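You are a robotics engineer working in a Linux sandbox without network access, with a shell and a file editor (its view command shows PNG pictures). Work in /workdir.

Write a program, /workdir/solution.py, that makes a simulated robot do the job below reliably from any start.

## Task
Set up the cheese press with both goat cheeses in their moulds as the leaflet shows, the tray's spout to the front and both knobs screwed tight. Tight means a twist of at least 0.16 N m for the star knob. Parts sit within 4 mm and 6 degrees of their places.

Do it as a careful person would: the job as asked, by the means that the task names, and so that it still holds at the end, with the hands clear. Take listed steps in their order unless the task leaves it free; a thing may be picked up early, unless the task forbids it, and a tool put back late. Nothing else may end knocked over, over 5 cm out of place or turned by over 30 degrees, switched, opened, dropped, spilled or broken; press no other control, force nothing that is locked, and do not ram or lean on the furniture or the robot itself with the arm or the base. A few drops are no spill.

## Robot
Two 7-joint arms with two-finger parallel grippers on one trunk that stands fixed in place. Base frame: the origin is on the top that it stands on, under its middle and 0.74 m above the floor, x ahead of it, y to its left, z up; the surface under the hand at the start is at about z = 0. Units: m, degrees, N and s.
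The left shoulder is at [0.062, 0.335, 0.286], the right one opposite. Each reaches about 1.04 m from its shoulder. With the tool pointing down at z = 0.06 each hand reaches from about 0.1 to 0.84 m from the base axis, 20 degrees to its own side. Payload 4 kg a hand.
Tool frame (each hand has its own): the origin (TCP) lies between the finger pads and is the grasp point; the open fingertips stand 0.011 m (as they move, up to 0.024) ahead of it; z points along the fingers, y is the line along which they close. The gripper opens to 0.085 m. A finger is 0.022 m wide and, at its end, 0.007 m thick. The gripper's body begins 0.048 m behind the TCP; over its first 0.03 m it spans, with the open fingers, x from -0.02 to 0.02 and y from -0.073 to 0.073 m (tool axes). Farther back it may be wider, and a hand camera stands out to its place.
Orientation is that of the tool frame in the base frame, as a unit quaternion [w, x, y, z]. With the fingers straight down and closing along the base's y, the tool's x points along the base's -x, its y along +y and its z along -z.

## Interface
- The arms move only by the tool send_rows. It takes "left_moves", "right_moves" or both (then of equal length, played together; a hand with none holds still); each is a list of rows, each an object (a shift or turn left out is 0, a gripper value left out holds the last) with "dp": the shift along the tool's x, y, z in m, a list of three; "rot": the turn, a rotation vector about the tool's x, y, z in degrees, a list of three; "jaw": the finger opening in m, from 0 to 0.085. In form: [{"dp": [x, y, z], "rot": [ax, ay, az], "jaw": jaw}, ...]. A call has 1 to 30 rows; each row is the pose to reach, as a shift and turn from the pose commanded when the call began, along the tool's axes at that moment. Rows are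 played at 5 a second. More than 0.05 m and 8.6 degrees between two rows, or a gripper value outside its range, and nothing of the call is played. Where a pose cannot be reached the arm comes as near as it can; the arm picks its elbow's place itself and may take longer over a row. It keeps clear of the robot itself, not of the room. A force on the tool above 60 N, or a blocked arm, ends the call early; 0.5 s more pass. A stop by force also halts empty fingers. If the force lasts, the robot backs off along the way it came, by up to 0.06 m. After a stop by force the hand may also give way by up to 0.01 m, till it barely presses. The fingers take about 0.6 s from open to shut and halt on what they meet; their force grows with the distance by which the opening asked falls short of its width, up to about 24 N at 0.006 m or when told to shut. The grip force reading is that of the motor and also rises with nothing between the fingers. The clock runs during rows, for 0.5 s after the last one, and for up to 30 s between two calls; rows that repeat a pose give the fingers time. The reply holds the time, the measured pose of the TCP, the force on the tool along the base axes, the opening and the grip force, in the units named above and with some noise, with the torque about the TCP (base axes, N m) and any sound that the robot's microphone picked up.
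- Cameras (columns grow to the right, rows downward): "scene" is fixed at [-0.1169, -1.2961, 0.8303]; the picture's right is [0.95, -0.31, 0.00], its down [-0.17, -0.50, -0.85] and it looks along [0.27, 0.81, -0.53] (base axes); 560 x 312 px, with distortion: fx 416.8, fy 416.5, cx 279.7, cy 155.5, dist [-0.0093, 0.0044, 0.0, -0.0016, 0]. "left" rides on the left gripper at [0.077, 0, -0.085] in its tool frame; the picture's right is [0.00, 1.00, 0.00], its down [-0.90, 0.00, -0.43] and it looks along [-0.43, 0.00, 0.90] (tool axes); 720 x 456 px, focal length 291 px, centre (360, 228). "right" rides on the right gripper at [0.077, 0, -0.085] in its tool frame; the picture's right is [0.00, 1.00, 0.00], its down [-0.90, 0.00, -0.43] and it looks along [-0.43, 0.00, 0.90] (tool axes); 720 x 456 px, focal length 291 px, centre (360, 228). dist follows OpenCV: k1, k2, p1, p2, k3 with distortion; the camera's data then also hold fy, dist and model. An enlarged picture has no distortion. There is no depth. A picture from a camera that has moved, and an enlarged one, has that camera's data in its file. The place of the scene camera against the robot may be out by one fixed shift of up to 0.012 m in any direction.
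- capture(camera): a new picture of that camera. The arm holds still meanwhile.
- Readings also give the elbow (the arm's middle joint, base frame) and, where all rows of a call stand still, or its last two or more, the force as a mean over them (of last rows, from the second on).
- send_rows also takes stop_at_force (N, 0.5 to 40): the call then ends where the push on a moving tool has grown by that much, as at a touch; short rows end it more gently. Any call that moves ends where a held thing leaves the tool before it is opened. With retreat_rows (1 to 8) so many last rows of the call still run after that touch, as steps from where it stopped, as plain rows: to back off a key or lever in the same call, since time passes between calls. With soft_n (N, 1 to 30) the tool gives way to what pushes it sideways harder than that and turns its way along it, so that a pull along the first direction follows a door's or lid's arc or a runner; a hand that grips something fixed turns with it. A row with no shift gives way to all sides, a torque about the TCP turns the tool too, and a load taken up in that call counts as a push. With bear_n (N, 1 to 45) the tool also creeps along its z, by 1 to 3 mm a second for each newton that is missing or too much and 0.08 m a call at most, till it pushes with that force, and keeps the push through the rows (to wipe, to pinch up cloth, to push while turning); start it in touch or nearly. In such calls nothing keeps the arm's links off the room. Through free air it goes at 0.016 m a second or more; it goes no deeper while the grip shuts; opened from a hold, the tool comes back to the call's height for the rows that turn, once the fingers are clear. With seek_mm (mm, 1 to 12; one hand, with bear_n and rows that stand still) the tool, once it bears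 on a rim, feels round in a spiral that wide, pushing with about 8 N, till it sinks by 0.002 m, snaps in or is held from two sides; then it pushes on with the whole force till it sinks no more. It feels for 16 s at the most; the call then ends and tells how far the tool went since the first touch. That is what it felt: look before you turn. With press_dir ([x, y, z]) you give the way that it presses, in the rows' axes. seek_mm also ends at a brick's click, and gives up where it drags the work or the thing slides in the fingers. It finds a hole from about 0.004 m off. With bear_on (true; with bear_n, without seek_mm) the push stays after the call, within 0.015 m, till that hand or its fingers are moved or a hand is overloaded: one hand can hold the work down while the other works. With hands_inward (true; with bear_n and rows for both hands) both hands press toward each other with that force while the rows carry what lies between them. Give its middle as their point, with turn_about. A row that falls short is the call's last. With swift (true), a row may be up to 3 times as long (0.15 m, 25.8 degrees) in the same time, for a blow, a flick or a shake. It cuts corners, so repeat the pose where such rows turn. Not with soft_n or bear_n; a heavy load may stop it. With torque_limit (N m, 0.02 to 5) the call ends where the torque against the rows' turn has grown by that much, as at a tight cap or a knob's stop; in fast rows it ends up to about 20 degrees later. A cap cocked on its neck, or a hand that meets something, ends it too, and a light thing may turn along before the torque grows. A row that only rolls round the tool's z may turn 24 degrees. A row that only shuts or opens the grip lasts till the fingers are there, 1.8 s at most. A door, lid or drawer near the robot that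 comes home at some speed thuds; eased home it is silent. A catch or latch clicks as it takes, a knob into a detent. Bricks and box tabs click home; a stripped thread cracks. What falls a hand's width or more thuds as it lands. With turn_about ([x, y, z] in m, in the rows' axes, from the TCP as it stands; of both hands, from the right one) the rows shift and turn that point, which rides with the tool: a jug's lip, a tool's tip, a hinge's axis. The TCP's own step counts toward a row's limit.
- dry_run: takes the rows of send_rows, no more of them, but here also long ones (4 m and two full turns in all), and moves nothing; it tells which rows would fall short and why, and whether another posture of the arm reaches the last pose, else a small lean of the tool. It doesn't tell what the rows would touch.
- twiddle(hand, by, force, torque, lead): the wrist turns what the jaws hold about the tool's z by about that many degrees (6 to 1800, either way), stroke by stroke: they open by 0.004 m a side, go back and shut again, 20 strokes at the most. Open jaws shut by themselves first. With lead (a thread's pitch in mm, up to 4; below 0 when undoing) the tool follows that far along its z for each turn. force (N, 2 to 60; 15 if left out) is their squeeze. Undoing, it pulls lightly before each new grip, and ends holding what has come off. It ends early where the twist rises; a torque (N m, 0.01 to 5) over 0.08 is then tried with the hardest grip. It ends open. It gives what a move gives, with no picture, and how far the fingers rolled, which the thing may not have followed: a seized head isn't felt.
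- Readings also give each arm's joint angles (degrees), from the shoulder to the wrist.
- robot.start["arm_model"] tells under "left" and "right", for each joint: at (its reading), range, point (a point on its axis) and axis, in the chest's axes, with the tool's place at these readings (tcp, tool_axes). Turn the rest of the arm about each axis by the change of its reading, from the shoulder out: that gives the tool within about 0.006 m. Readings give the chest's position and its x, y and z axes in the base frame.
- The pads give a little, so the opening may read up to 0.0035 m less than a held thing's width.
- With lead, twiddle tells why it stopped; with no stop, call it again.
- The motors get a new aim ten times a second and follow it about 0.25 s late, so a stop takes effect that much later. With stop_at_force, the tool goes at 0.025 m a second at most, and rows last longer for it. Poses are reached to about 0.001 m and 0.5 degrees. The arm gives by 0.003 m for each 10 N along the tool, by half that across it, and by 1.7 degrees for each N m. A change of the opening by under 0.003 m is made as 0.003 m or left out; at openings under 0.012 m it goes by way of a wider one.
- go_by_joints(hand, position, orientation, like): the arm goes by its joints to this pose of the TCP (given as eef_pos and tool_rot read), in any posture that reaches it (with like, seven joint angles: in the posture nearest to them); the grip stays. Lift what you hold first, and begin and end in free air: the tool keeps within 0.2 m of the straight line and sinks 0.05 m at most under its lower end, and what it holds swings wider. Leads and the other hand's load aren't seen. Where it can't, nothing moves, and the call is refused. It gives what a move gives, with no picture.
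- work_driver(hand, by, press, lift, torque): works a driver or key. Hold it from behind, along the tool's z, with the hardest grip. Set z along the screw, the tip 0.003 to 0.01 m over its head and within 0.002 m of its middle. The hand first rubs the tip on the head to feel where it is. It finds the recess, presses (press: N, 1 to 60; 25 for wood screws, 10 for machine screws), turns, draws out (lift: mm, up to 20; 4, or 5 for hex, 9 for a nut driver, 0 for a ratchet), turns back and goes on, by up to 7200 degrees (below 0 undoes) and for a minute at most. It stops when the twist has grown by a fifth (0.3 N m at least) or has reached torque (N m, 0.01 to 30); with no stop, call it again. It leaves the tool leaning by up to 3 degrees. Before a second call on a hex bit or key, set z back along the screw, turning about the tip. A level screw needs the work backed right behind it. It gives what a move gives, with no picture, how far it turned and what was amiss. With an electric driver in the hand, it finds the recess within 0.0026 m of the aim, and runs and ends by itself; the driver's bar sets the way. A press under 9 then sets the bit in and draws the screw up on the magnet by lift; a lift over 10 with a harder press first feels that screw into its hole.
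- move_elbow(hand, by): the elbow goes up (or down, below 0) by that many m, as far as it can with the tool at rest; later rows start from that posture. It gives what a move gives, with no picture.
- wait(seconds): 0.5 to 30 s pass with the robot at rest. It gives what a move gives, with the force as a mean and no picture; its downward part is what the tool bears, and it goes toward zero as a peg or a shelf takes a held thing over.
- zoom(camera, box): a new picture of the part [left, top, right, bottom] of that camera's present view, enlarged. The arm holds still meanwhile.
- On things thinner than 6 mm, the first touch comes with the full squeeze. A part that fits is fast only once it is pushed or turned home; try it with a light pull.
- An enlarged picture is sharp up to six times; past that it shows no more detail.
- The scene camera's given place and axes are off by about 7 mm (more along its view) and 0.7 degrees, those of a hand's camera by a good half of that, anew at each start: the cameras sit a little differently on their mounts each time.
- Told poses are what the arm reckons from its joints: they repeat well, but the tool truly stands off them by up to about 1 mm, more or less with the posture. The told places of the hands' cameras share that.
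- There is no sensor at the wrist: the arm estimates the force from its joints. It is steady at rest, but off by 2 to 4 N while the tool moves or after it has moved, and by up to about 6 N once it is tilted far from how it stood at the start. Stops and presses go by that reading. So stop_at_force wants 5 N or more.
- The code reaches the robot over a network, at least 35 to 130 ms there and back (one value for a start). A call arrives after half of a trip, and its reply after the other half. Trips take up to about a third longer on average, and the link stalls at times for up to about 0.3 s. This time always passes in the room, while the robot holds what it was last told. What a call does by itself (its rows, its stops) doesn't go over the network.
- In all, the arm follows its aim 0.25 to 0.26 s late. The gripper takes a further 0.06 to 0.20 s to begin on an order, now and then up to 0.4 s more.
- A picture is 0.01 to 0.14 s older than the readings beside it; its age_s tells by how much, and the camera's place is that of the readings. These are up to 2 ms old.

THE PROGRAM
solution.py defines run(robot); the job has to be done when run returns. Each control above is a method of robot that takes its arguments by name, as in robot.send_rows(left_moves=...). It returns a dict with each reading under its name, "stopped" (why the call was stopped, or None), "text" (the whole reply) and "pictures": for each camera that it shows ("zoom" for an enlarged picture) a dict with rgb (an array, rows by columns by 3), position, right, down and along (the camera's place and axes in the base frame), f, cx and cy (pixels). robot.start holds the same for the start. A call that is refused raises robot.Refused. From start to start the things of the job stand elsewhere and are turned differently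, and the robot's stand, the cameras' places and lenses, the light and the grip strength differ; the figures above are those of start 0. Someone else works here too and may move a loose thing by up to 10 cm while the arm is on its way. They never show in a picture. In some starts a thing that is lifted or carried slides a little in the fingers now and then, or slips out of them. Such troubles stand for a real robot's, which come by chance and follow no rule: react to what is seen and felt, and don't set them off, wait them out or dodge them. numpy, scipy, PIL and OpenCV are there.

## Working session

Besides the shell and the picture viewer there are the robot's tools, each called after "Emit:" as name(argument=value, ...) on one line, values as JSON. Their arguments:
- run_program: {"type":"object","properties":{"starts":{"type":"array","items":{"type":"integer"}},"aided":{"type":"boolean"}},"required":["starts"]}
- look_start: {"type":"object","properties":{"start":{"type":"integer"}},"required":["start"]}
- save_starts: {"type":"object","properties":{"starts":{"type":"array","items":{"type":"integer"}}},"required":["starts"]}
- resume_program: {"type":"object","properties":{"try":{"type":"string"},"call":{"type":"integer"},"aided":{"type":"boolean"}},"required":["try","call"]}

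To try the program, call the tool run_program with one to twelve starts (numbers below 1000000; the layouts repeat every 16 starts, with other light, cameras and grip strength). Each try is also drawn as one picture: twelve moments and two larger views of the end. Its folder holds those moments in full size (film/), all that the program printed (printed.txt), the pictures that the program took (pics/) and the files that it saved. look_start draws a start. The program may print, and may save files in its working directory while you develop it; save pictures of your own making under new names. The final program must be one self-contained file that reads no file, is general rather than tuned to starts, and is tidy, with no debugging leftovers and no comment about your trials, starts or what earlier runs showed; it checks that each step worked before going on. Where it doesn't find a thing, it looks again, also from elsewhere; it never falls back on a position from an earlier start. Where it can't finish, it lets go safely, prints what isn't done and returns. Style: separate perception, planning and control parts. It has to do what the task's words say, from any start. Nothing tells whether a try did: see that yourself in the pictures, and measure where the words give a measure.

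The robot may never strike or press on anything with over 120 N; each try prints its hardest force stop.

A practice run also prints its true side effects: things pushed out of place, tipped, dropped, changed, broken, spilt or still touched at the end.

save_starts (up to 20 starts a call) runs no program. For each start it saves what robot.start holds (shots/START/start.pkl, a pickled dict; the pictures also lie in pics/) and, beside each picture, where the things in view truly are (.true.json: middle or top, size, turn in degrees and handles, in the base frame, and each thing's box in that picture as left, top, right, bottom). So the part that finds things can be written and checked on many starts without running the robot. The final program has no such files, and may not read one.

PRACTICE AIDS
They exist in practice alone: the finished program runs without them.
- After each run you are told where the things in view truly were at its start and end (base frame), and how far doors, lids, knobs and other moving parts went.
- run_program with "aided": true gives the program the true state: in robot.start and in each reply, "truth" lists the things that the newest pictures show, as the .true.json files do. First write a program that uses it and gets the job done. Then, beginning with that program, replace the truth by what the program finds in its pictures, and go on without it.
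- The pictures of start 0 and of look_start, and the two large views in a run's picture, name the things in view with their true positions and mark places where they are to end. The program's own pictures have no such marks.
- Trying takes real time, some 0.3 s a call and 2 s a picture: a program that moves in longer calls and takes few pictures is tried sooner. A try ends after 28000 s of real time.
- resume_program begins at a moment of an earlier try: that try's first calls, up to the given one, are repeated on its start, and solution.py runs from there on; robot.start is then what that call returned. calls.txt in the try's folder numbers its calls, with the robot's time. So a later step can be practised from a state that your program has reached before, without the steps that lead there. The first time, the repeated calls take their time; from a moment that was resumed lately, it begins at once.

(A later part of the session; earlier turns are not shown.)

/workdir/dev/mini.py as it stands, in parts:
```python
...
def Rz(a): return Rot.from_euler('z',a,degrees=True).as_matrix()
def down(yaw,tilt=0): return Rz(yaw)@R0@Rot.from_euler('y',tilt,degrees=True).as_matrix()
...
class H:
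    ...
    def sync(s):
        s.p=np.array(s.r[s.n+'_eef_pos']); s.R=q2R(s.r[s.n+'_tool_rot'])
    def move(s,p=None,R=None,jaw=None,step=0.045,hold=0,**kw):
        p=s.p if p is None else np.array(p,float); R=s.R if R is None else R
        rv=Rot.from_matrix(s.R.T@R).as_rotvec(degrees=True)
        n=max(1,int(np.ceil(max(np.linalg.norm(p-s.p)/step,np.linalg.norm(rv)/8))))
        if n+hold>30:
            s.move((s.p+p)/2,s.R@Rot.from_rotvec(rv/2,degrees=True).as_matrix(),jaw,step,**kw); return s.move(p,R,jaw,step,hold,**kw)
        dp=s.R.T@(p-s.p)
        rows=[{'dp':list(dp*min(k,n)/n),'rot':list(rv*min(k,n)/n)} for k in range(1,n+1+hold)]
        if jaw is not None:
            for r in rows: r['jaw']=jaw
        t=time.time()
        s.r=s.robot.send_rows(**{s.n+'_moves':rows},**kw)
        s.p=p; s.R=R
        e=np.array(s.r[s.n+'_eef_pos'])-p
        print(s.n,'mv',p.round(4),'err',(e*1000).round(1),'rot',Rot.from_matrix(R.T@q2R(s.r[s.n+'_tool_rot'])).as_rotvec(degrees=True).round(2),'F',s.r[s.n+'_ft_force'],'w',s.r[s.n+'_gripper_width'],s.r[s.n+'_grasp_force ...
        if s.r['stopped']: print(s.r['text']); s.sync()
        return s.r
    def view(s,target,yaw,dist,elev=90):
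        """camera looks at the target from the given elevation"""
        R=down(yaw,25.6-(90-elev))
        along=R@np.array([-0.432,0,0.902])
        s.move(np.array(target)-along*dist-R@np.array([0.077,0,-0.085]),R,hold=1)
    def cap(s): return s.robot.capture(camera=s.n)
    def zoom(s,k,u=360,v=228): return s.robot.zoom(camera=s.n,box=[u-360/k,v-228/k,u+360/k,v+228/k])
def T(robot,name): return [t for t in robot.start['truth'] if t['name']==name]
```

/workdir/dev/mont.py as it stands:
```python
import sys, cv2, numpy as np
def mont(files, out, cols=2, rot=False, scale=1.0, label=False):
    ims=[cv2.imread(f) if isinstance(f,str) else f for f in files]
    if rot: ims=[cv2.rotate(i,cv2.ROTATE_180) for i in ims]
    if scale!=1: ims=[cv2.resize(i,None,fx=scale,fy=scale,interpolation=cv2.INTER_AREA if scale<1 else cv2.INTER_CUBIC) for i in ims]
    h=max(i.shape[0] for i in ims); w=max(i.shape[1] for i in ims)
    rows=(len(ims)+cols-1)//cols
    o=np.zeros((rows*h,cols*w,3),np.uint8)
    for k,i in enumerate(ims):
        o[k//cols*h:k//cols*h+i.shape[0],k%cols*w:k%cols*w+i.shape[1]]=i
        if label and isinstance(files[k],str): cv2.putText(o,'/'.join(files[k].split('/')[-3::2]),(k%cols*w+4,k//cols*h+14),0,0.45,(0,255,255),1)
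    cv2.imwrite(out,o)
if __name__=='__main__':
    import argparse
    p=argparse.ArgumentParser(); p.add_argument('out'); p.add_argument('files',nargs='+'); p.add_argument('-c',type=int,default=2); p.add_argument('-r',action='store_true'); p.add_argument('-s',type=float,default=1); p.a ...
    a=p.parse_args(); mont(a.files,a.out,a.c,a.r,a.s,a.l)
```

View /workdir/dev/a.png

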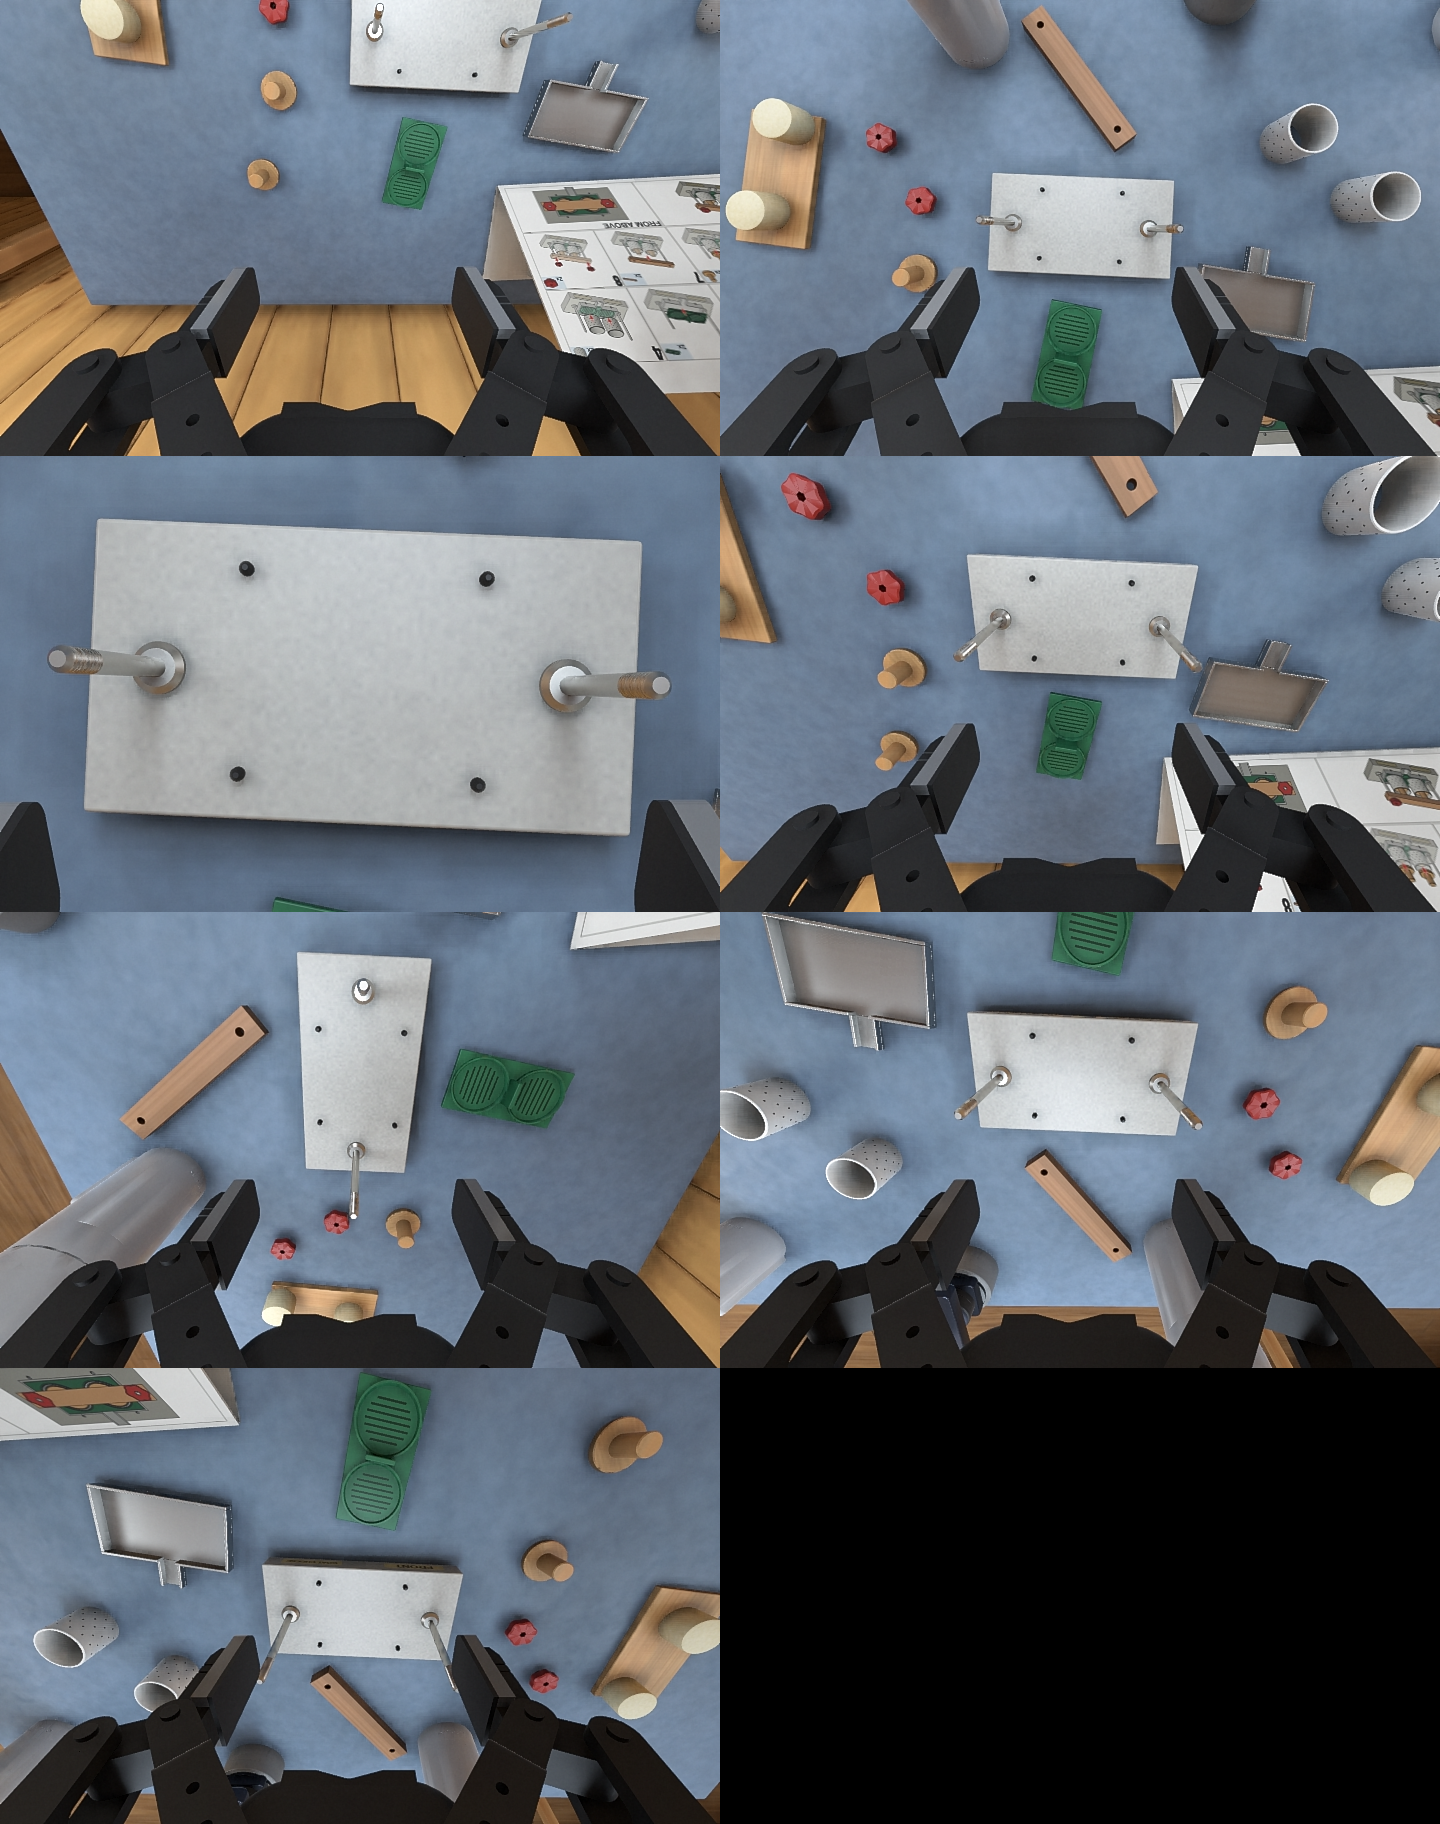

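```bash
cd /workdir; python3 - <<'EOF'
import pickle
for s in range(16):
    st=pickle.load(open(f'shots/{s}/start.pkl','rb'))
    print(s,[(c,p['rgb'].shape,p['f'],p['cx'],p['cy'],p.get('dist'),p.get('model')) for c,p in st['pictures'].items() if c!='scene'])
EOF
cat >> dev/mini.py <<'EOF'
class Rec:
    """records every call with its result"""
    def __init__(s,robot): s.robot=robot; s.start=robot.start; s.Refused=robot.Refused; s.n=0; s.last=robot.start
    def __getattr__(s,name):
        def f(**kw):
            r=getattr(s.robot,name)(**kw); s.n+=1
            if 'right_eef_pos' in r: s.last=r
            if r.get('pictures'):
                st={k:v for k,v in s.last.items() if k not in('pictures','text','arm_model')}
                st['pic']={k:v for k,v in list(r['pictures'].values())[0].items() if k!='rgb'}; st['call']=(name,kw); st['truth']=r.get('truth')
                pickle.dump(st,open(f'pics/{s.n:03d}.pkl','wb'))
            return r
        return f
EOF
cat dev/mini.py > solution.py; cat >> solution.py <<'EOF'
def run(robot):
    robot=Rec(robot)
    h=H(robot,'right')
    b=np.array(T(robot,'press base')[0]['centre']); b[2]=0.025
    for yaw in (0,-90,-180,-270):
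        h.move([b[0],b[1],0.27],down(yaw),hold=1); h.zoom(2.4,360,180)
    h.move([b[0],b[1],0.27],down(-180))
    h.view(b,-180,0.33,50); h.zoom(2.6); h.zoom(6,400,200)
    h.move([b[0],b[1],0.27],down(-180)); h.move([b[0],b[1],0.27],down(0))
    h.view(b,0,0.30,62); h.zoom(2.4)
    h.move(h.p+[0,0,0.1],down(0))
    for name,k,z in (('whey tray',3.2,0.01),('drain plate',3.4,0.01),('cheese mould',6,0.03),('wooden follower',6,0.02),('star knob',6,0.01),('fresh goat cheese',6,0.03)):
        t=np.array(T(robot,name)[0]['centre']); 
        h.move([h.p[0],h.p[1],0.25],down(0)); h.move([t[0],t[1],0.25],down(0))
        h.view(t,0,0.24); h.zoom(k*0.9)
        h.view(t,0,0.24,55); h.zoom(k*0.9)
    h.move([h.p[0],h.p[1],0.25],down(0))
    h.move([0.35,-0.3,0.25],down(-90))
    t=np.array(T(robot,'press beam')[0]['centre'])
    h.move([0.25,-0.12,0.2],down(-135),hold=1); h.cap(); h.zoom(2.6)
EOF
```

```text
0 [('right', (456, 720, 3), 290.8, 360.0, 228.0, None, None), ('left', (456, 720, 3), 290.8, 360.0, 228.0, None, None)]
1 [('right', (456, 720, 3), 290.8, 360.0, 228.0, None, None), ('left', (456, 720, 3), 290.8, 360.0, 228.0, None, None)]
2 [('right', (456, 720, 3), 290.8, 360.0, 228.0, None, None), ('left', (456, 720, 3), 290.8, 360.0, 228.0, None, None)]
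3 [('right', (456, 720, 3), 290.8, 360.0, 228.0, None, None), ('left', (456, 720, 3), 290.8, 360.0, 228.0, None, None)]
4 [('right', (456, 720, 3), 290.8, 360.0, 228.0, None, None), ('left', (456, 720, 3), 290.8, 360.0, 228.0, None, None)]
5 [('right', (456, 720, 3), 290.8, 360.0, 228.0, None, None), ('left', (456, 720, 3), 290.8, 360.0, 228.0, None, None)]
6 [('right', (456, 720, 3), 290.8, 360.0, 228.0, None, None), ('left', (456, 720, 3), 290.8, 360.0, 228.0, None, None)]
7 [('right', (456, 720, 3), 290.8, 360.0, 228.0, None, None), ('left', (456, 720, 3), 290.8, 360.0, 228.0, None, None)]
8 [('right', (456, 720, 3), 290.8, 360.0, 228.0, None, None), ('left', (456, 720, 3), 290.8, 360.0, 228.0, None, None)]
9 [('right', (456, 720, 3), 290.8, 360.0, 228.0, None, None), ('left', (456, 720, 3), 290.8, 360.0, 228.0, None, None)]
10 [('right', (456, 720, 3), 290.8, 360.0, 228.0, None, None), ('left', (456, 720, 3), 290.8, 360.0, 228.0, None, None)]
11 [('right', (456, 720, 3), 290.8, 360.0, 228.0, None, None), ('left', (456, 720, 3), 290.8, 360.0, 228.0, None, None)]
12 [('right', (456, 720, 3), 290.8, 360.0, 228.0, None, None), ('left', (456, 720, 3), 290.8, 360.0, 228.0, None, None)]
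13 [('right', (456, 720, 3), 290.8, 360.0, 228.0, None, None), ('left', (456, 720, 3), 290.8, 360.0, 228.0, None, None)]
14 [('right', (456, 720, 3), 290.8, 360.0, 228.0, None, None), ('left', (456, 720, 3), 290.8, 360.0, 228.0, None, None)]
15 [('right', (456, 720, 3), 290.8, 360.0, 228.0, None, None), ('left', (456, 720, 3), 290.8, 360.0, 228.0, None, None)]
```

Emit:
run_program(starts=[0], aided=true)

```text
start 0: the program ran to its end; ended at 77 s after 58 calls; force stops 0; side effects: none; picture: runs/004_start0/film.png
truly, at the start (base frame, m): press base middle [0.321, -0.188, 0.076], turned 87.0 degrees; whey tray middle [0.406, 0.039, 0.009], turned -100.0 degrees; drain plate middle [0.495, -0.209, 0.014], turned -12.0 degrees; cheese mould middle [0.209, 0.083, 0.028], turned 110.0 degrees; fresh goat cheese middle [0.186, -0.569, 0.027], turned -97.0 degrees; wooden follower middle [0.384, -0.409, 0.022], turned 27.0 degrees; cheese mould middle [0.289, 0.177, 0.028], turned -61.0 degrees; fresh goat cheese middle [0.3, -0.602, 0.027], turned -97.0 degrees; wooden follower middle [0.506, -0.45, 0.022], turned 32.0 degrees; press beam middle [0.127, -0.19, 0.009], turned -144.0 degrees; star knob middle [0.286, -0.401, 0.009], turned 161.0 degrees; star knob middle [0.202, -0.454, 0.009], turned -115.0 degrees; leaflet middle [0.612, 0.147, 0.133], turned -87.0 degrees
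truly, at the end (base frame, m): press base middle [0.321, -0.188, 0.076], turned 87.0 degrees; whey tray middle [0.406, 0.039, 0.009], turned -100.0 degrees; drain plate middle [0.495, -0.209, 0.014], turned -12.0 degrees; cheese mould middle [0.209, 0.083, 0.028], turned 110.0 degrees; fresh goat cheese middle [0.186, -0.569, 0.027], turned -97.0 degrees; wooden follower middle [0.384, -0.409, 0.022], turned 27.0 degrees; cheese mould middle [0.289, 0.177, 0.028], turned -61.0 degrees; fresh goat cheese middle [0.3, -0.602, 0.027], turned -97.0 degrees; wooden follower middle [0.506, -0.45, 0.022], turned 32.0 degrees; press beam middle [0.127, -0.19, 0.009], turned -144.0 degrees; star knob middle [0.286, -0.401, 0.009], turned 161.0 degrees; star knob middle [0.202, -0.454, 0.009], turned -115.0 degrees; leaflet middle [0.612, 0.147, 0.133], turned -87.0 degrees
rr [-73.    0.2  74.9] rot [  0.12 -24.96   0.  ] F [-0.3, -1.5, -0.2] w 0.0852 0.1 j [58.2, -43.3, 34.3, 126.2, 36.1, 70.4, 146.8] None [] t 53.1 7.78
right mv [ 0.4167 -0.409   0.1521] err [-35.3   0.2  97. ] rot [ -0.16 -24.91   0.2 ] F [0.1, 0.1, 0.3] w 0.0852 0.0 j [100.9, -30.3, 89.2, 111.4, 31.7, 72.6, 157.1] None [] t 55.0 5.3
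right mv [ 0.3362 -0.409   0.1474] err [-12.7   0.1  71.2] rot [  0.12 -18.95   0.11] F [1.2, -0.6, -0.7] w 0.0852 0.0 j [57.5, -38.6, 49.8, 145.2, 51.7, 42.3, 138.7] None [] t 56.7 3.3
right mv [ 0.3362 -0.409   0.25  ] err [-46.2  -0.8  65.1] rot [ -0.12 -18.76  -0.23] F [0.4, 0.4, -2.1] w 0.0852 0.1 j [57.4, -41.5, 36.2, 125.1, 32.1, 73.8, 150.4] None [] t 58.8 4.56
right mv [ 0.286 -0.401  0.25 ] err [-43.2  -1.   48.6] rot [  0.   -19.    -0.12] F [0.8, -1.3, 0.1] w 0.0852 0.2 j [52.3, -46.6, 27.3, 130.9, 29.6, 76.2, 147.1] None [] t 59.8 3.09
right mv [ 0.3187 -0.401   0.1391] err [-9.7 -1.1 64.5] rot [ -0.17 -18.6   -0.28] F [1.0, 0.4, 1.3] w 0.0852 0.0 j [98.0, -33.4, 86.2, 122.9, 33.5, 71.0, 151.2] None [] t 61.7 4.85
right mv [ 0.2382 -0.401   0.1344] err [26.5 -0.9 52.4] rot [-0.01 -4.49 -0.11] F [1.2, -0.1, 0.6] w 0.0852 0.1 j [76.2, -48.2, 50.8, 144.9, 48.4, 65.1, 127.4] None [] t 63.6 6.33
right mv [ 0.2382 -0.401   0.25  ] err [17.1 -0.7 51.6] rot [-0.11 -4.7  -0.11] F [-0.7, -1.1, -1.0] w 0.0852 0.1 j [75.6, -43.8, 42.6, 122.2, 31.0, 89.0, 139.5] None [] t 64.9 3.1
right mv [ 0.186 -0.569  0.25 ] err [17.1 -0.8 47.3] rot [-0.23 -4.7  -0.11] F [0.3, 1.8, -1.4] w 0.0852 0.0 j [65.8, -64.0, 45.0, 113.7, 45.7, 109.5, 160.0] None [] t 66.4 5.15
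right mv [ 0.2187 -0.569   0.1571] err [24.9 -0.8 50.3] rot [ 0.2  -4.51  0.16] F [-0.3, 0.9, -1.7] w 0.0852 0.0 j [89.3, -60.5, 79.3, 110.9, 50.6, 108.1, 156.1] None [] t 68.0 4.09
right mv [ 0.1382 -0.569   0.1524] err [25.4 -0.8 43.9] rot [ 0.02 -4.85  0.23] F [0.7, -1.6, -0.1] w 0.0852 0.0 j [50.9, -77.5, 46.9, 132.0, 53.3, 96.8, 165.1] None [] t 69.9 4.97
right mv [ 0.1382 -0.569   0.25  ] err [18.  -0.8 44. ] rot [ 0.   -4.7  -0.11] F [0.3, -1.1, -0.2] w 0.0852 0.2 j [54.2, -62.8, 43.9, 116.4, 42.7, 107.2, 168.2] None [] t 71.2 3.6
right mv [ 0.35 -0.3   0.25] err [17.  -0.8 60.4] rot [-4.62 -0.08  0.24] F [0.5, -1.6, 0.9] w 0.0852 0.0 j [50.8, -4.9, 42.0, 109.7, 4.3, 69.4, 79.6] None [] t 74.2 8.98
right mv [ 0.25 -0.12  0.2 ] err [20.7 -0.5 52.8] rot [-3.21  3.26 -0.22] F [1.0, -0.9, -0.2] w 0.0852 0.1 j [61.2, -0.2, 13.2, 117.7, 4.0, 59.4, -4.8] None [] t 76.5 7.57
```

```bash
cd /workdir; cut -c1-220 runs/004_start0/printed.txt | head -32; ls runs/004_start0/pics/*zoom.png | wc -l; python3 dev/mont.py dev/a.png $(ls runs/004_start0/pics/*zoom.png | tail -n +5) -c 4 -s 0.68 -l
```

```text
right mv [ 0.321 -0.188  0.27 ] err [-0.5 -0.7 -0.6] rot [ 0.11 -0.11  0.  ] F [1.5, -0.5, 0.5] w 0.0852 0.2 j [-43.3, 17.6, -87.7, 111.2, 19.0, 69.2, 128.8] None [] t 1.8 3.51
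right mv [ 0.321 -0.188  0.27 ] err [-0.3 -0.1 -0.4] rot [-0.    0.16  0.  ] F [0.6, 0.2, 0.2] w 0.0852 0.0 j [-31.1, 5.8, -63.2, 111.2, 5.6, 66.3, 55.7] None [] t 5.1 8.93
right mv [ 0.321 -0.188  0.27 ] err [-0.2 -0.5 -0.4] rot [0.23 0.   0.  ] F [1.9, 0.3, 0.4] w 0.0852 0.0 j [-20.4, 3.8, -50.5, 111.5, 3.0, 66.0, -31.2] None [] t 8.4 8.65
right mv [ 0.321 -0.188  0.27 ] err [-0.1 -0.4 -0.2] rot [0.16 0.   0.08] F [1.8, -0.7, -0.9] w 0.0852 0.0 j [-12.2, 3.1, -42.0, 111.6, 2.3, 66.0, -120.8] None [] t 11.7 8.42
right mv [ 0.321 -0.188  0.27 ] err [-0.1 -0.1 -0.6] rot [-0.11 -0.11  0.  ] F [0.2, -0.7, 0.0] w 0.0852 0.2 j [-20.4, 4.3, -51.2, 111.2, 3.7, 66.3, -32.2] None [] t 14.8 7.93
right mv [ 0.4374 -0.188   0.2147] err [ 0.4 -0.6 -0.7] rot [0.01 0.26 0.11] F [-0.5, 0.0, 0.5] w 0.0852 0.0 j [-8.5, 34.1, -41.6, 88.5, 15.0, 78.0, -35.2] None [] t 16.3 3.29
right mv [ 0.321 -0.188  0.27 ] err [-0.5 -0.5 -0.3] rot [0.11 0.46 0.23] F [1.4, 0.5, -0.6] w 0.0852 0.0 j [-17.7, 3.1, -47.7, 111.8, 2.7, 65.7, -31.2] None [] t 17.9 4.35
right mv [ 0.321 -0.188  0.27 ] err [ 0.   0.1 -0.3] rot [ 0.11  0.11 -0.23] F [0.9, 2.4, -0.2] w 0.0852 0.1 j [-37.8, 8.8, -73.1, 111.0, 9.1, 66.8, 141.4] None [] t 23.1 16.94
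right mv [ 0.2607 -0.188   0.2082] err [ 0.  -0.7  0.1] rot [ 0.23  0.11 -0.12] F [0.1, -1.6, 1.7] w 0.0852 0.0 j [-44.1, -3.0, -75.8, 127.5, -2.1, 51.4, 149.6] None [] t 24.3 3.48
right mv [ 0.2607 -0.188   0.3082] err [-0.5  0.2 -0.4] rot [ 0.   -0.46 -0.23] F [0.2, 0.8, 0.1] w 0.0852 0.2 j [-29.8, -13.0, -50.9, 112.6, -10.2, 75.5, 162.3] None [] t 25.6 2.91
right mv [ 0.2607 -0.188   0.25  ] err [-0.3 -0.1 -0.6] rot [ 0.11  0.   -0.11] F [0.8, -0.7, 0.2] w 0.0852 0.0 j [-29.7, -6.5, -57.7, 120.8, -6.0, 62.9, 155.1] None [] t 26.8 3.33
right mv [0.406 0.039 0.25 ] err [ 0.1 -0.1 -1.2] rot [ 0.23  0.   -0.11] F [-0.4, -1.0, -1.6] w 0.0852 0.0 j [19.3, 38.5, -51.1, 76.7, 29.7, 78.7, 110.1] None [] t 29.0 7.5
right mv [0.4387 0.039  0.1391] err [-31.3  -0.5 107.3] rot [  0.03 -25.14  -0.11] F [-0.9, -0.5, -0.7] w 0.0852 0.0 j [19.0, 38.9, -51.2, 76.6, 29.5, 78.5, 110.4] None [] t 29.8 3.97
right mv [0.3582 0.039  0.1344] err [-22.1  -0.7  73.9] rot [ -0.11 -24.79   0.12] F [-0.2, 0.4, 0.7] w 0.0852 0.1 j [52.2, 24.4, -29.7, 110.9, 57.8, 57.1, 63.4] None [] t 31.8 5.67
right mv [0.3582 0.039  0.25  ] err [-71.2  -0.7  63.6] rot [ -0.35 -25.07   0.  ] F [-0.4, -0.9, 0.7] w 0.0852 0.1 j [45.6, 14.7, -37.4, 97.1, 35.9, 70.8, 86.2] None [] t 33.0 2.63
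right mv [ 0.495 -0.209  0.25 ] err [-83.9  -1.1 120.7] rot [ -0.46 -25.07   0.  ] F [0.1, 0.5, 0.6] w 0.0852 0.1 j [15.1, -8.1, -10.6, 107.2, 10.3, 58.3, 150.5] None [] t 35.0 6.83
right mv [ 0.5277 -0.209   0.1441] err [-41.7  -0.7 143.9] rot [  0.11 -24.8    0.03] F [0.8, 2.8, 0.0] w 0.0852 0.0 j [10.9, 20.3, -6.5, 85.3, 2.1, 75.4, 162.4] None [] t 36.6 4.59
right mv [ 0.4472 -0.209   0.1394] err [-32.9  -0.2 110.9] rot [ 1.000e-02 -2.479e+01  1.200e-01] F [1.1, 0.3, 0.5] w 0.0852 0.0 j [19.4, -3.2, -13.4, 132.5, 40.7, 26.8, 114.1] None [] t 38.8 5.36
right mv [ 0.4472 -0.209   0.25  ] err [-79.6   0.3 100.8] rot [ -0.23 -24.82   0.  ] F [0.6, 1.6, -1.9] w 0.0852 0.0 j [29.2, -12.8, -3.4, 114.6, 14.4, 57.5, 141.7] None [] t 40.3 4.47
right mv [0.209 0.083 0.25 ] err [-56.4  -0.5   1.1] rot [ -0.12 -24.82   0.12] F [-1.1, -0.1, 0.0] w 0.0852 0.1 j [65.8, 24.6, -41.2, 98.5, 41.6, 74.9, 58.7] None [] t 43.4 10.4
right mv [0.2417 0.083  0.1581] err [-21.8  -0.3  22.4] rot [ -0.28 -24.8    0.17] F [0.9, 0.5, 0.1] w 0.0852 0.0 j [38.5, 33.3, -45.4, 97.0, 25.6, 60.8, 87.9] None [] t 45.8 6.73
right mv [0.1612 0.083  0.1534] err [-12.4  -0.5 -10.7] rot [  0.35 -24.79   0.09] F [-1.1, -0.5, -0.8] w 0.0852 0.0 j [82.2, 35.7, -28.1, 107.8, 54.4, 66.7, 37.7] None [] t 47.7 3.6
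right mv [0.1612 0.083  0.25  ] err [-52.8   0.2 -19.3] rot [  0.   -24.96   0.  ] F [0.5, -0.4, -0.6] w 0.0852 0.0 j [75.9, 25.9, -35.8, 99.4, 40.0, 73.7, 53.3] None [] t 49.2 2.71
right mv [ 0.384 -0.409  0.25 ] err [-73.    0.2  74.9] rot [  0.12 -24.96   0.  ] F [-0.3, -1.5, -0.2] w 0.0852 0.1 j [58.2, -43.3, 34.3, 126.2, 36.1, 70.4, 146.8] None [] t 53.1 7.78
right mv [ 0.4167 -0.409   0.1521] err [-35.3   0.2  97. ] rot [ -0.16 -24.91   0.2 ] F [0.1, 0.1, 0.3] w 0.0852 0.0 j [100.9, -30.3, 89.2, 111.4, 31.7, 72.6, 157.1] None [] t 55.0 5.3
right mv [ 0.3362 -0.409   0.1474] err [-12.7   0.1  71.2] rot [  0.12 -18.95   0.11] F [1.2, -0.6, -0.7] w 0.0852 0.0 j [57.5, -38.6, 49.8, 145.2, 51.7, 42.3, 138.7] None [] t 56.7 3.3
right mv [ 0.3362 -0.409   0.25  ] err [-46.2  -0.8  65.1] rot [ -0.12 -18.76  -0.23] F [0.4, 0.4, -2.1] w 0.0852 0.1 j [57.4, -41.5, 36.2, 125.1, 32.1, 73.8, 150.4] None [] t 58.8 4.56
right mv [ 0.286 -0.401  0.25 ] err [-43.2  -1.   48.6] rot [  0.   -19.    -0.12] F [0.8, -1.3, 0.1] w 0.0852 0.2 j [52.3, -46.6, 27.3, 130.9, 29.6, 76.2, 147.1] None [] t 59.8 3.09
right mv [ 0.3187 -0.401   0.1391] err [-9.7 -1.1 64.5] rot [ -0.17 -18.6   -0.28] F [1.0, 0.4, 1.3] w 0.0852 0.0 j [98.0, -33.4, 86.2, 122.9, 33.5, 71.0, 151.2] None [] t 61.7 4.85
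right mv [ 0.2382 -0.401   0.1344] err [26.5 -0.9 52.4] rot [-0.01 -4.49 -0.11] F [1.2, -0.1, 0.6] w 0.0852 0.1 j [76.2, -48.2, 50.8, 144.9, 48.4, 65.1, 127.4] None [] t 63.6 6.33
right mv [ 0.2382 -0.401   0.25  ] err [17.1 -0.7 51.6] rot [-0.11 -4.7  -0.11] F [-0.7, -1.1, -1.0] w 0.0852 0.1 j [75.6, -43.8, 42.6, 122.2, 31.0, 89.0, 139.5] None [] t 64.9 3.1
right mv [ 0.186 -0.569  0.25 ] err [17.1 -0.8 47.3] rot [-0.23 -4.7  -0.11] F [0.3, 1.8, -1.4] w 0.0852 0.0 j [65.8, -64.0, 45.0, 113.7, 45.7, 109.5, 160.0] None [] t 66.4 5.15
20
```

View /workdir/dev/a.png

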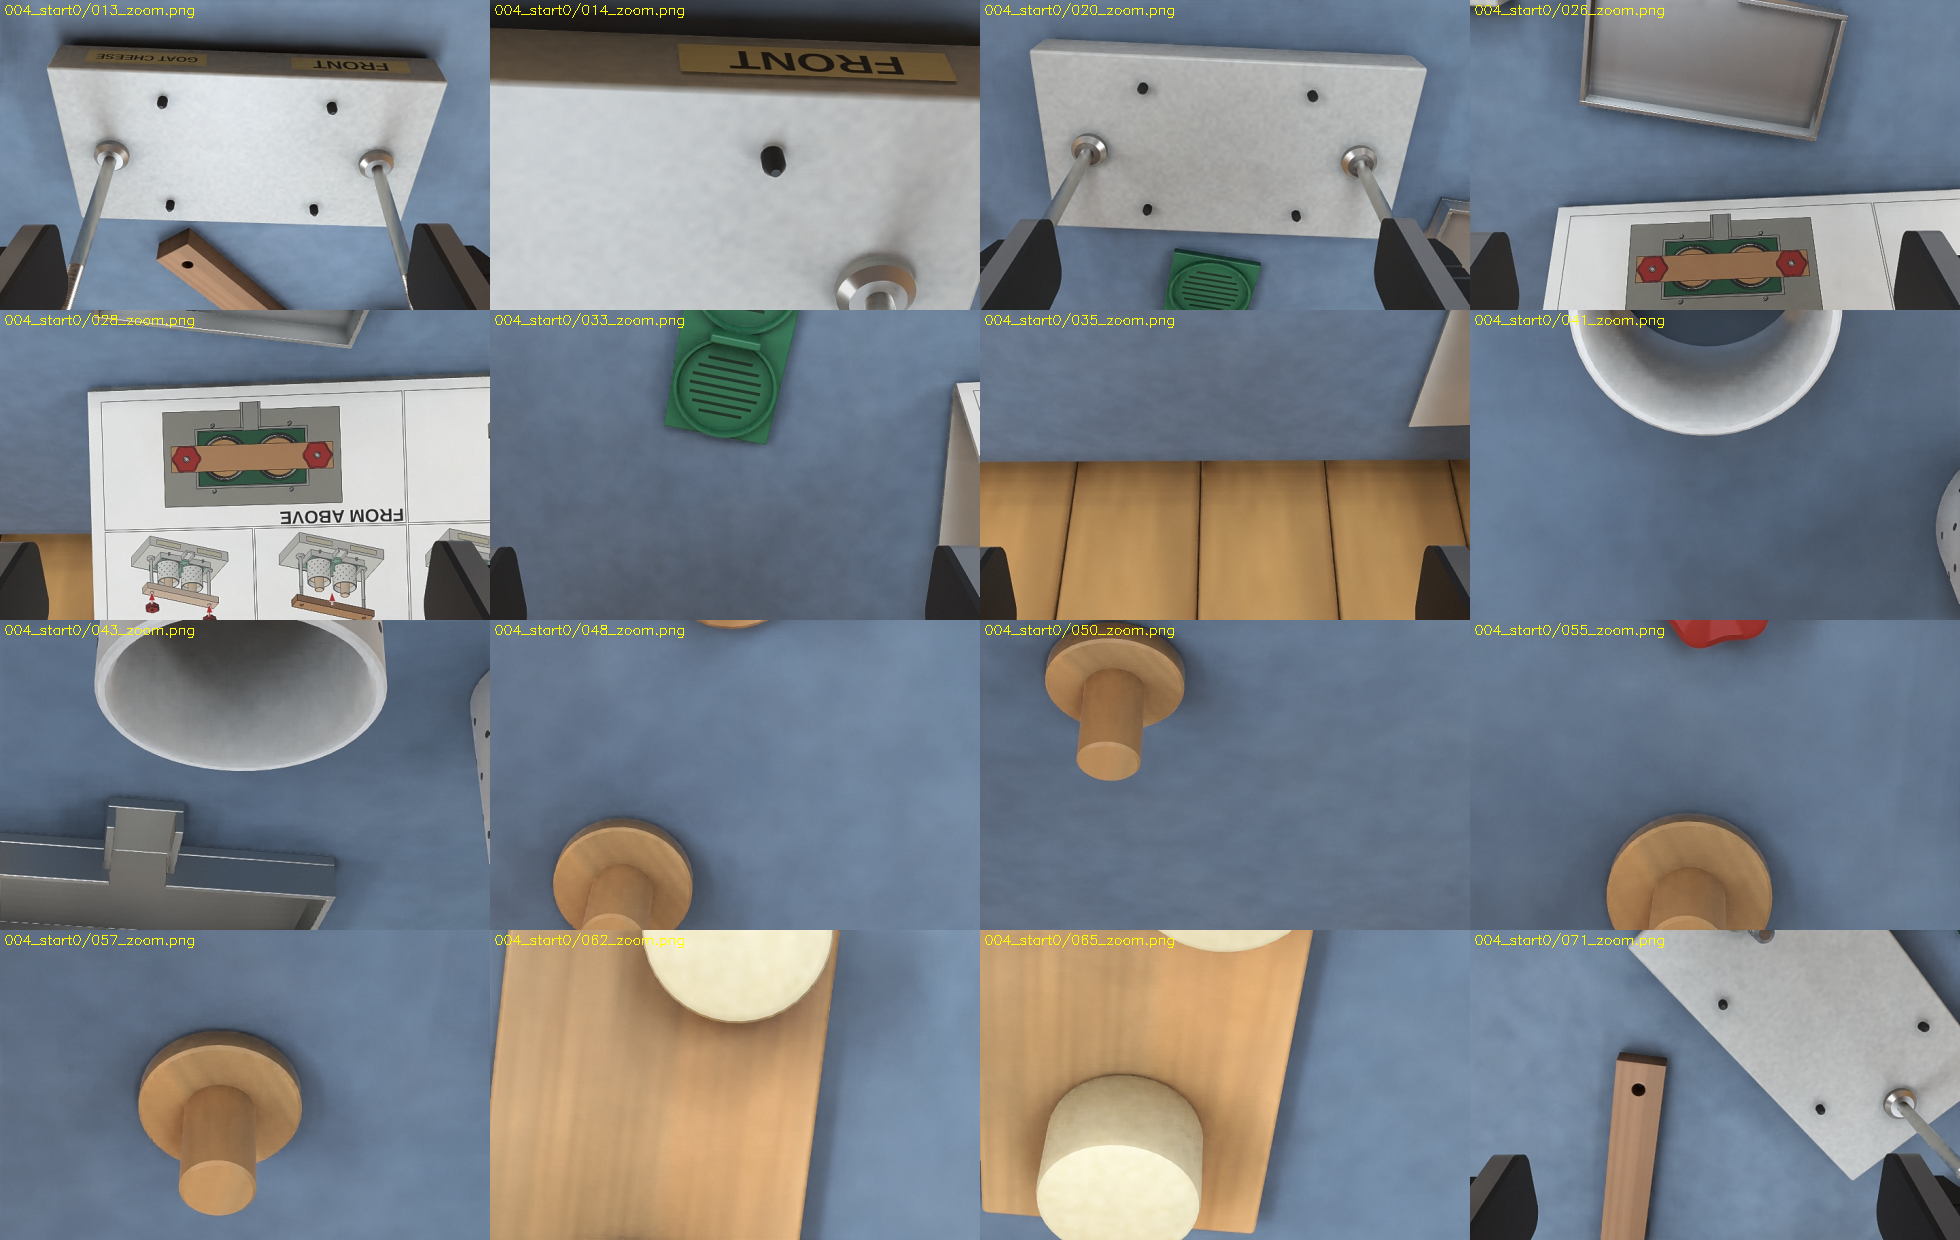

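```bash
cd /workdir; cat > dev/ortho.py <<'EOF'
import pickle, numpy as np, cv2, sys
sys.path.insert(0,'dev')
from mont import mont
ims=[]
for s in (0,4,7,12,1,6,8,11):
    st=pickle.load(open(f'shots/{s}/start.pkl','rb'))
    u,v=np.meshgrid(np.arange(480),np.arange(400))
    P=np.stack([(260-v)/200,(240-u)/200,0*u],-1)
    im=np.zeros((400,480,3),np.uint8)
    for c in ('scene','left','right'):
        p=st['pictures'][c]; d=P-p['position']
        z=d@p['along']; x=(d@p['right']/z*p['f']+p['cx']).astype('f4'); y=(d@p['down']/z*p['f']+p['cy']).astype('f4')
        w=cv2.remap(p['rgb'][...,::-1].copy(),x,y,1); ok=(z>0)&(w.max(-1)>0)
        if c!='scene': ok&=(y<265)
        im[ok]=w[ok]
    for y in (.33,-.33): cv2.circle(im,(int(240-y*200),260-12),9,(0,255,0),2)
    for h in ('left','right'):
        e=st[h+'_elbow']; cv2.circle(im,(int(240-e[1]*200),int(260-e[0]*200)),4,(255,0,255),2)
    for k in np.arange(-1,1.3,.5):
        cv2.line(im,(0,int(260-k*200)),(480,int(260-k*200)),(0,255,255)); cv2.line(im,(int(240-k*200),0),(int(240-k*200),400),(0,255,255))
    cv2.putText(im,str(s),(5,20),0,0.7,(0,0,255),2)
    print(s,st['left_joint angles'],st['right_joint angles'],st['right_elbow'])
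    ims.append(im)
mont(ims,'dev/a.png',4)
EOF
python3 dev/ortho.py
```

```text
0 [19.3, 34.7, -20.1, 51.4, 11.3, 95.5, 145.0] [-42.6, 29.5, -79.1, 82.5, 28.9, 91.1, 145.8] [0.2021, -0.4739, 0.6551]
4 [-11.3, 20.3, -50.0, 87.9, 15.7, 79.1, 140.0] [-43.6, 29.5, -80.0, 82.9, 29.1, 91.2, 145.8] [0.1989, -0.477, 0.6548]
7 [19.9, 23.2, -20.1, 74.1, 7.8, 84.1, 140.7] [-38.1, 35.2, -80.0, 86.6, 34.7, 87.0, 138.1] [0.2409, -0.4851, 0.6331]
12 [-0.7, 22.6, -37.8, 94.2, 14.7, 68.3, 139.5] [-13.5, 15.9, -47.3, 85.0, 11.7, 84.1, 146.0] [0.1658, -0.363, 0.692]
1 [11.0, 10.7, 40.2, 89.8, -6.9, 82.0, -150.2] [52.0, 28.3, 0.9, 78.8, -0.5, 72.9, 129.0] [0.187, -0.176, 0.656]
6 [15.1, 4.9, 38.4, 94.0, -3.0, 82.2, -156.4] [49.8, 24.2, 0.8, 74.4, -0.3, 81.4, 131.0] [0.175, -0.2019, 0.67]
8 [-17.9, 27.3, 27.7, 77.5, -12.6, 78.2, -134.5] [48.2, 24.9, -0.9, 81.2, 0.4, 73.9, 130.9] [0.182, -0.202, 0.6668]
11 [0.9, 16.5, 35.4, 98.1, -10.1, 68.5, -143.0] [46.9, 22.2, 0.1, 82.4, 0.0, 75.4, 133.2] [0.1731, -0.2181, 0.6749]
```

View /workdir/dev/a.png

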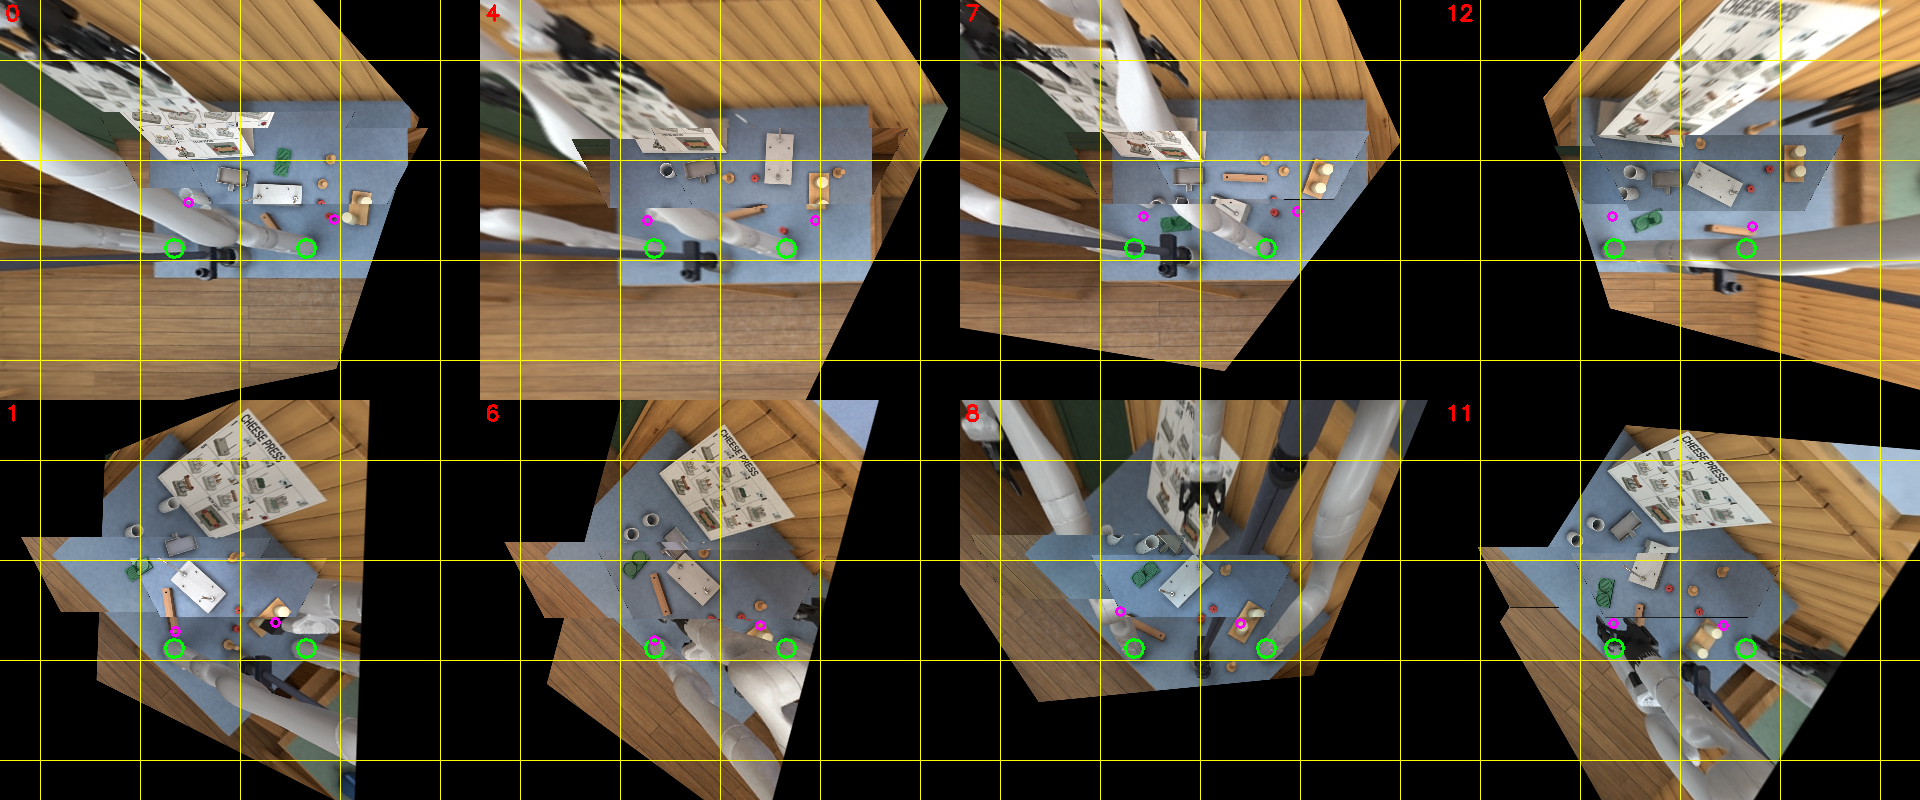

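```bash
cd /workdir; python3 - <<'EOF'
s=open('dev/mini.py').read()
s=s.replace("if s.r['stopped']: print(s.r['text']); s.sync()","if s.r['stopped'] or np.linalg.norm(e)>0.003: print('  !!',s.r['stopped'],[l for l in s.r['text'].split('\\n') if not l.startswith(('left_','right_','chest','clock'))]); s.sync()")
s=s.replace("    def cap(s)","""    def at(s,P,k):
        d=np.array(P)-(s.p+s.R@np.array([0.077,0,-0.085])); d=s.R.T@d
        z=d@[-0.432,0,0.902]; u=360+290.8*d[1]/z; v=228+290.8*(d@[-0.902,0,-0.432])/z
        u=np.clip(u,360/k,720-360/k); v=np.clip(v,228/k,456-228/k)
        return s.zoom(k,u,v)
    def cap(s)""")
open('dev/mini.py','w').write(s)
EOF
cat dev/mini.py > solution.py; cat >> solution.py <<'EOF'
def run(robot):
    robot=Rec(robot)
    l=H(robot,'left'); l.move([0.33,0.42,0.35],down(60))
    h=H(robot,'right')
    for name,k in (('drain plate',3.0),('whey tray',2.8),('cheese mould',4.5),('wooden follower',5.5),('star knob',6),('fresh goat cheese',5)):
        t=np.array(T(robot,name)[0]['centre']); 
        h.move([h.p[0],h.p[1],0.22],down(-40)); h.move([t[0],t[1],0.22],down(-40))
        d=Rz(-40)@[1,0,0]
        h.move(t+d*0.06+[0,0,0.14],down(-40),hold=1); h.at(t,k)
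        h.move(t+d*0.0+[0,0,0.12],down(-40,-20),hold=1); h.at(t,k)
        if name=='whey tray':
            h.move(t+[0,0,0.12],down(-100,-15),hold=1); h.at(t,k); h.at(t+[-0.03,0.005,0],6)
            h.move(t+[0,0,0.12],down(-170),hold=1); h.at(t,k)
            h.move(t+[0,0,0.12],down(-10,-15),hold=1); h.at(t+[-0.03,0.005,0],6)
        if name=='drain plate':
            h.move(t+[0,0,0.12],down(-100,-15),hold=1); h.at(t,k); h.at(t,6)
    h.move([h.p[0],h.p[1],0.25],down(-40))
    h.move([0.35,-0.3,0.25],down(-90))
    t=np.array(T(robot,'press beam')[0]['centre'])
    h.move([0.25,-0.12,0.2],down(-135),hold=1); h.at(t,2.2); h.at([0.2,-0.137,0.018],6)
    h.move([0.32,-0.17,0.2],down(-90,-20),hold=1); h.at([0.316,-0.278,0.14],6);h.at([0.316,-0.278,0.04],6)
    h.move([0.35,-0.1,0.3],down(-180),hold=1)
    for y in (90,0): 
        l.move([0.36,0.2,0.3],down(y),hold=1)
        robot.zoom(camera='scene',box=[230,10,400,110])
    h.move([0.35,-0.1,0.25],down(-270,-60),hold=1); h.cap()
    l.move([0.36,0.2,0.3],down(90),hold=1); h.cap()
    l.move([0.36,0.2,0.3],down(180),hold=1); h.cap()
EOF
```

```text
(no output)
```

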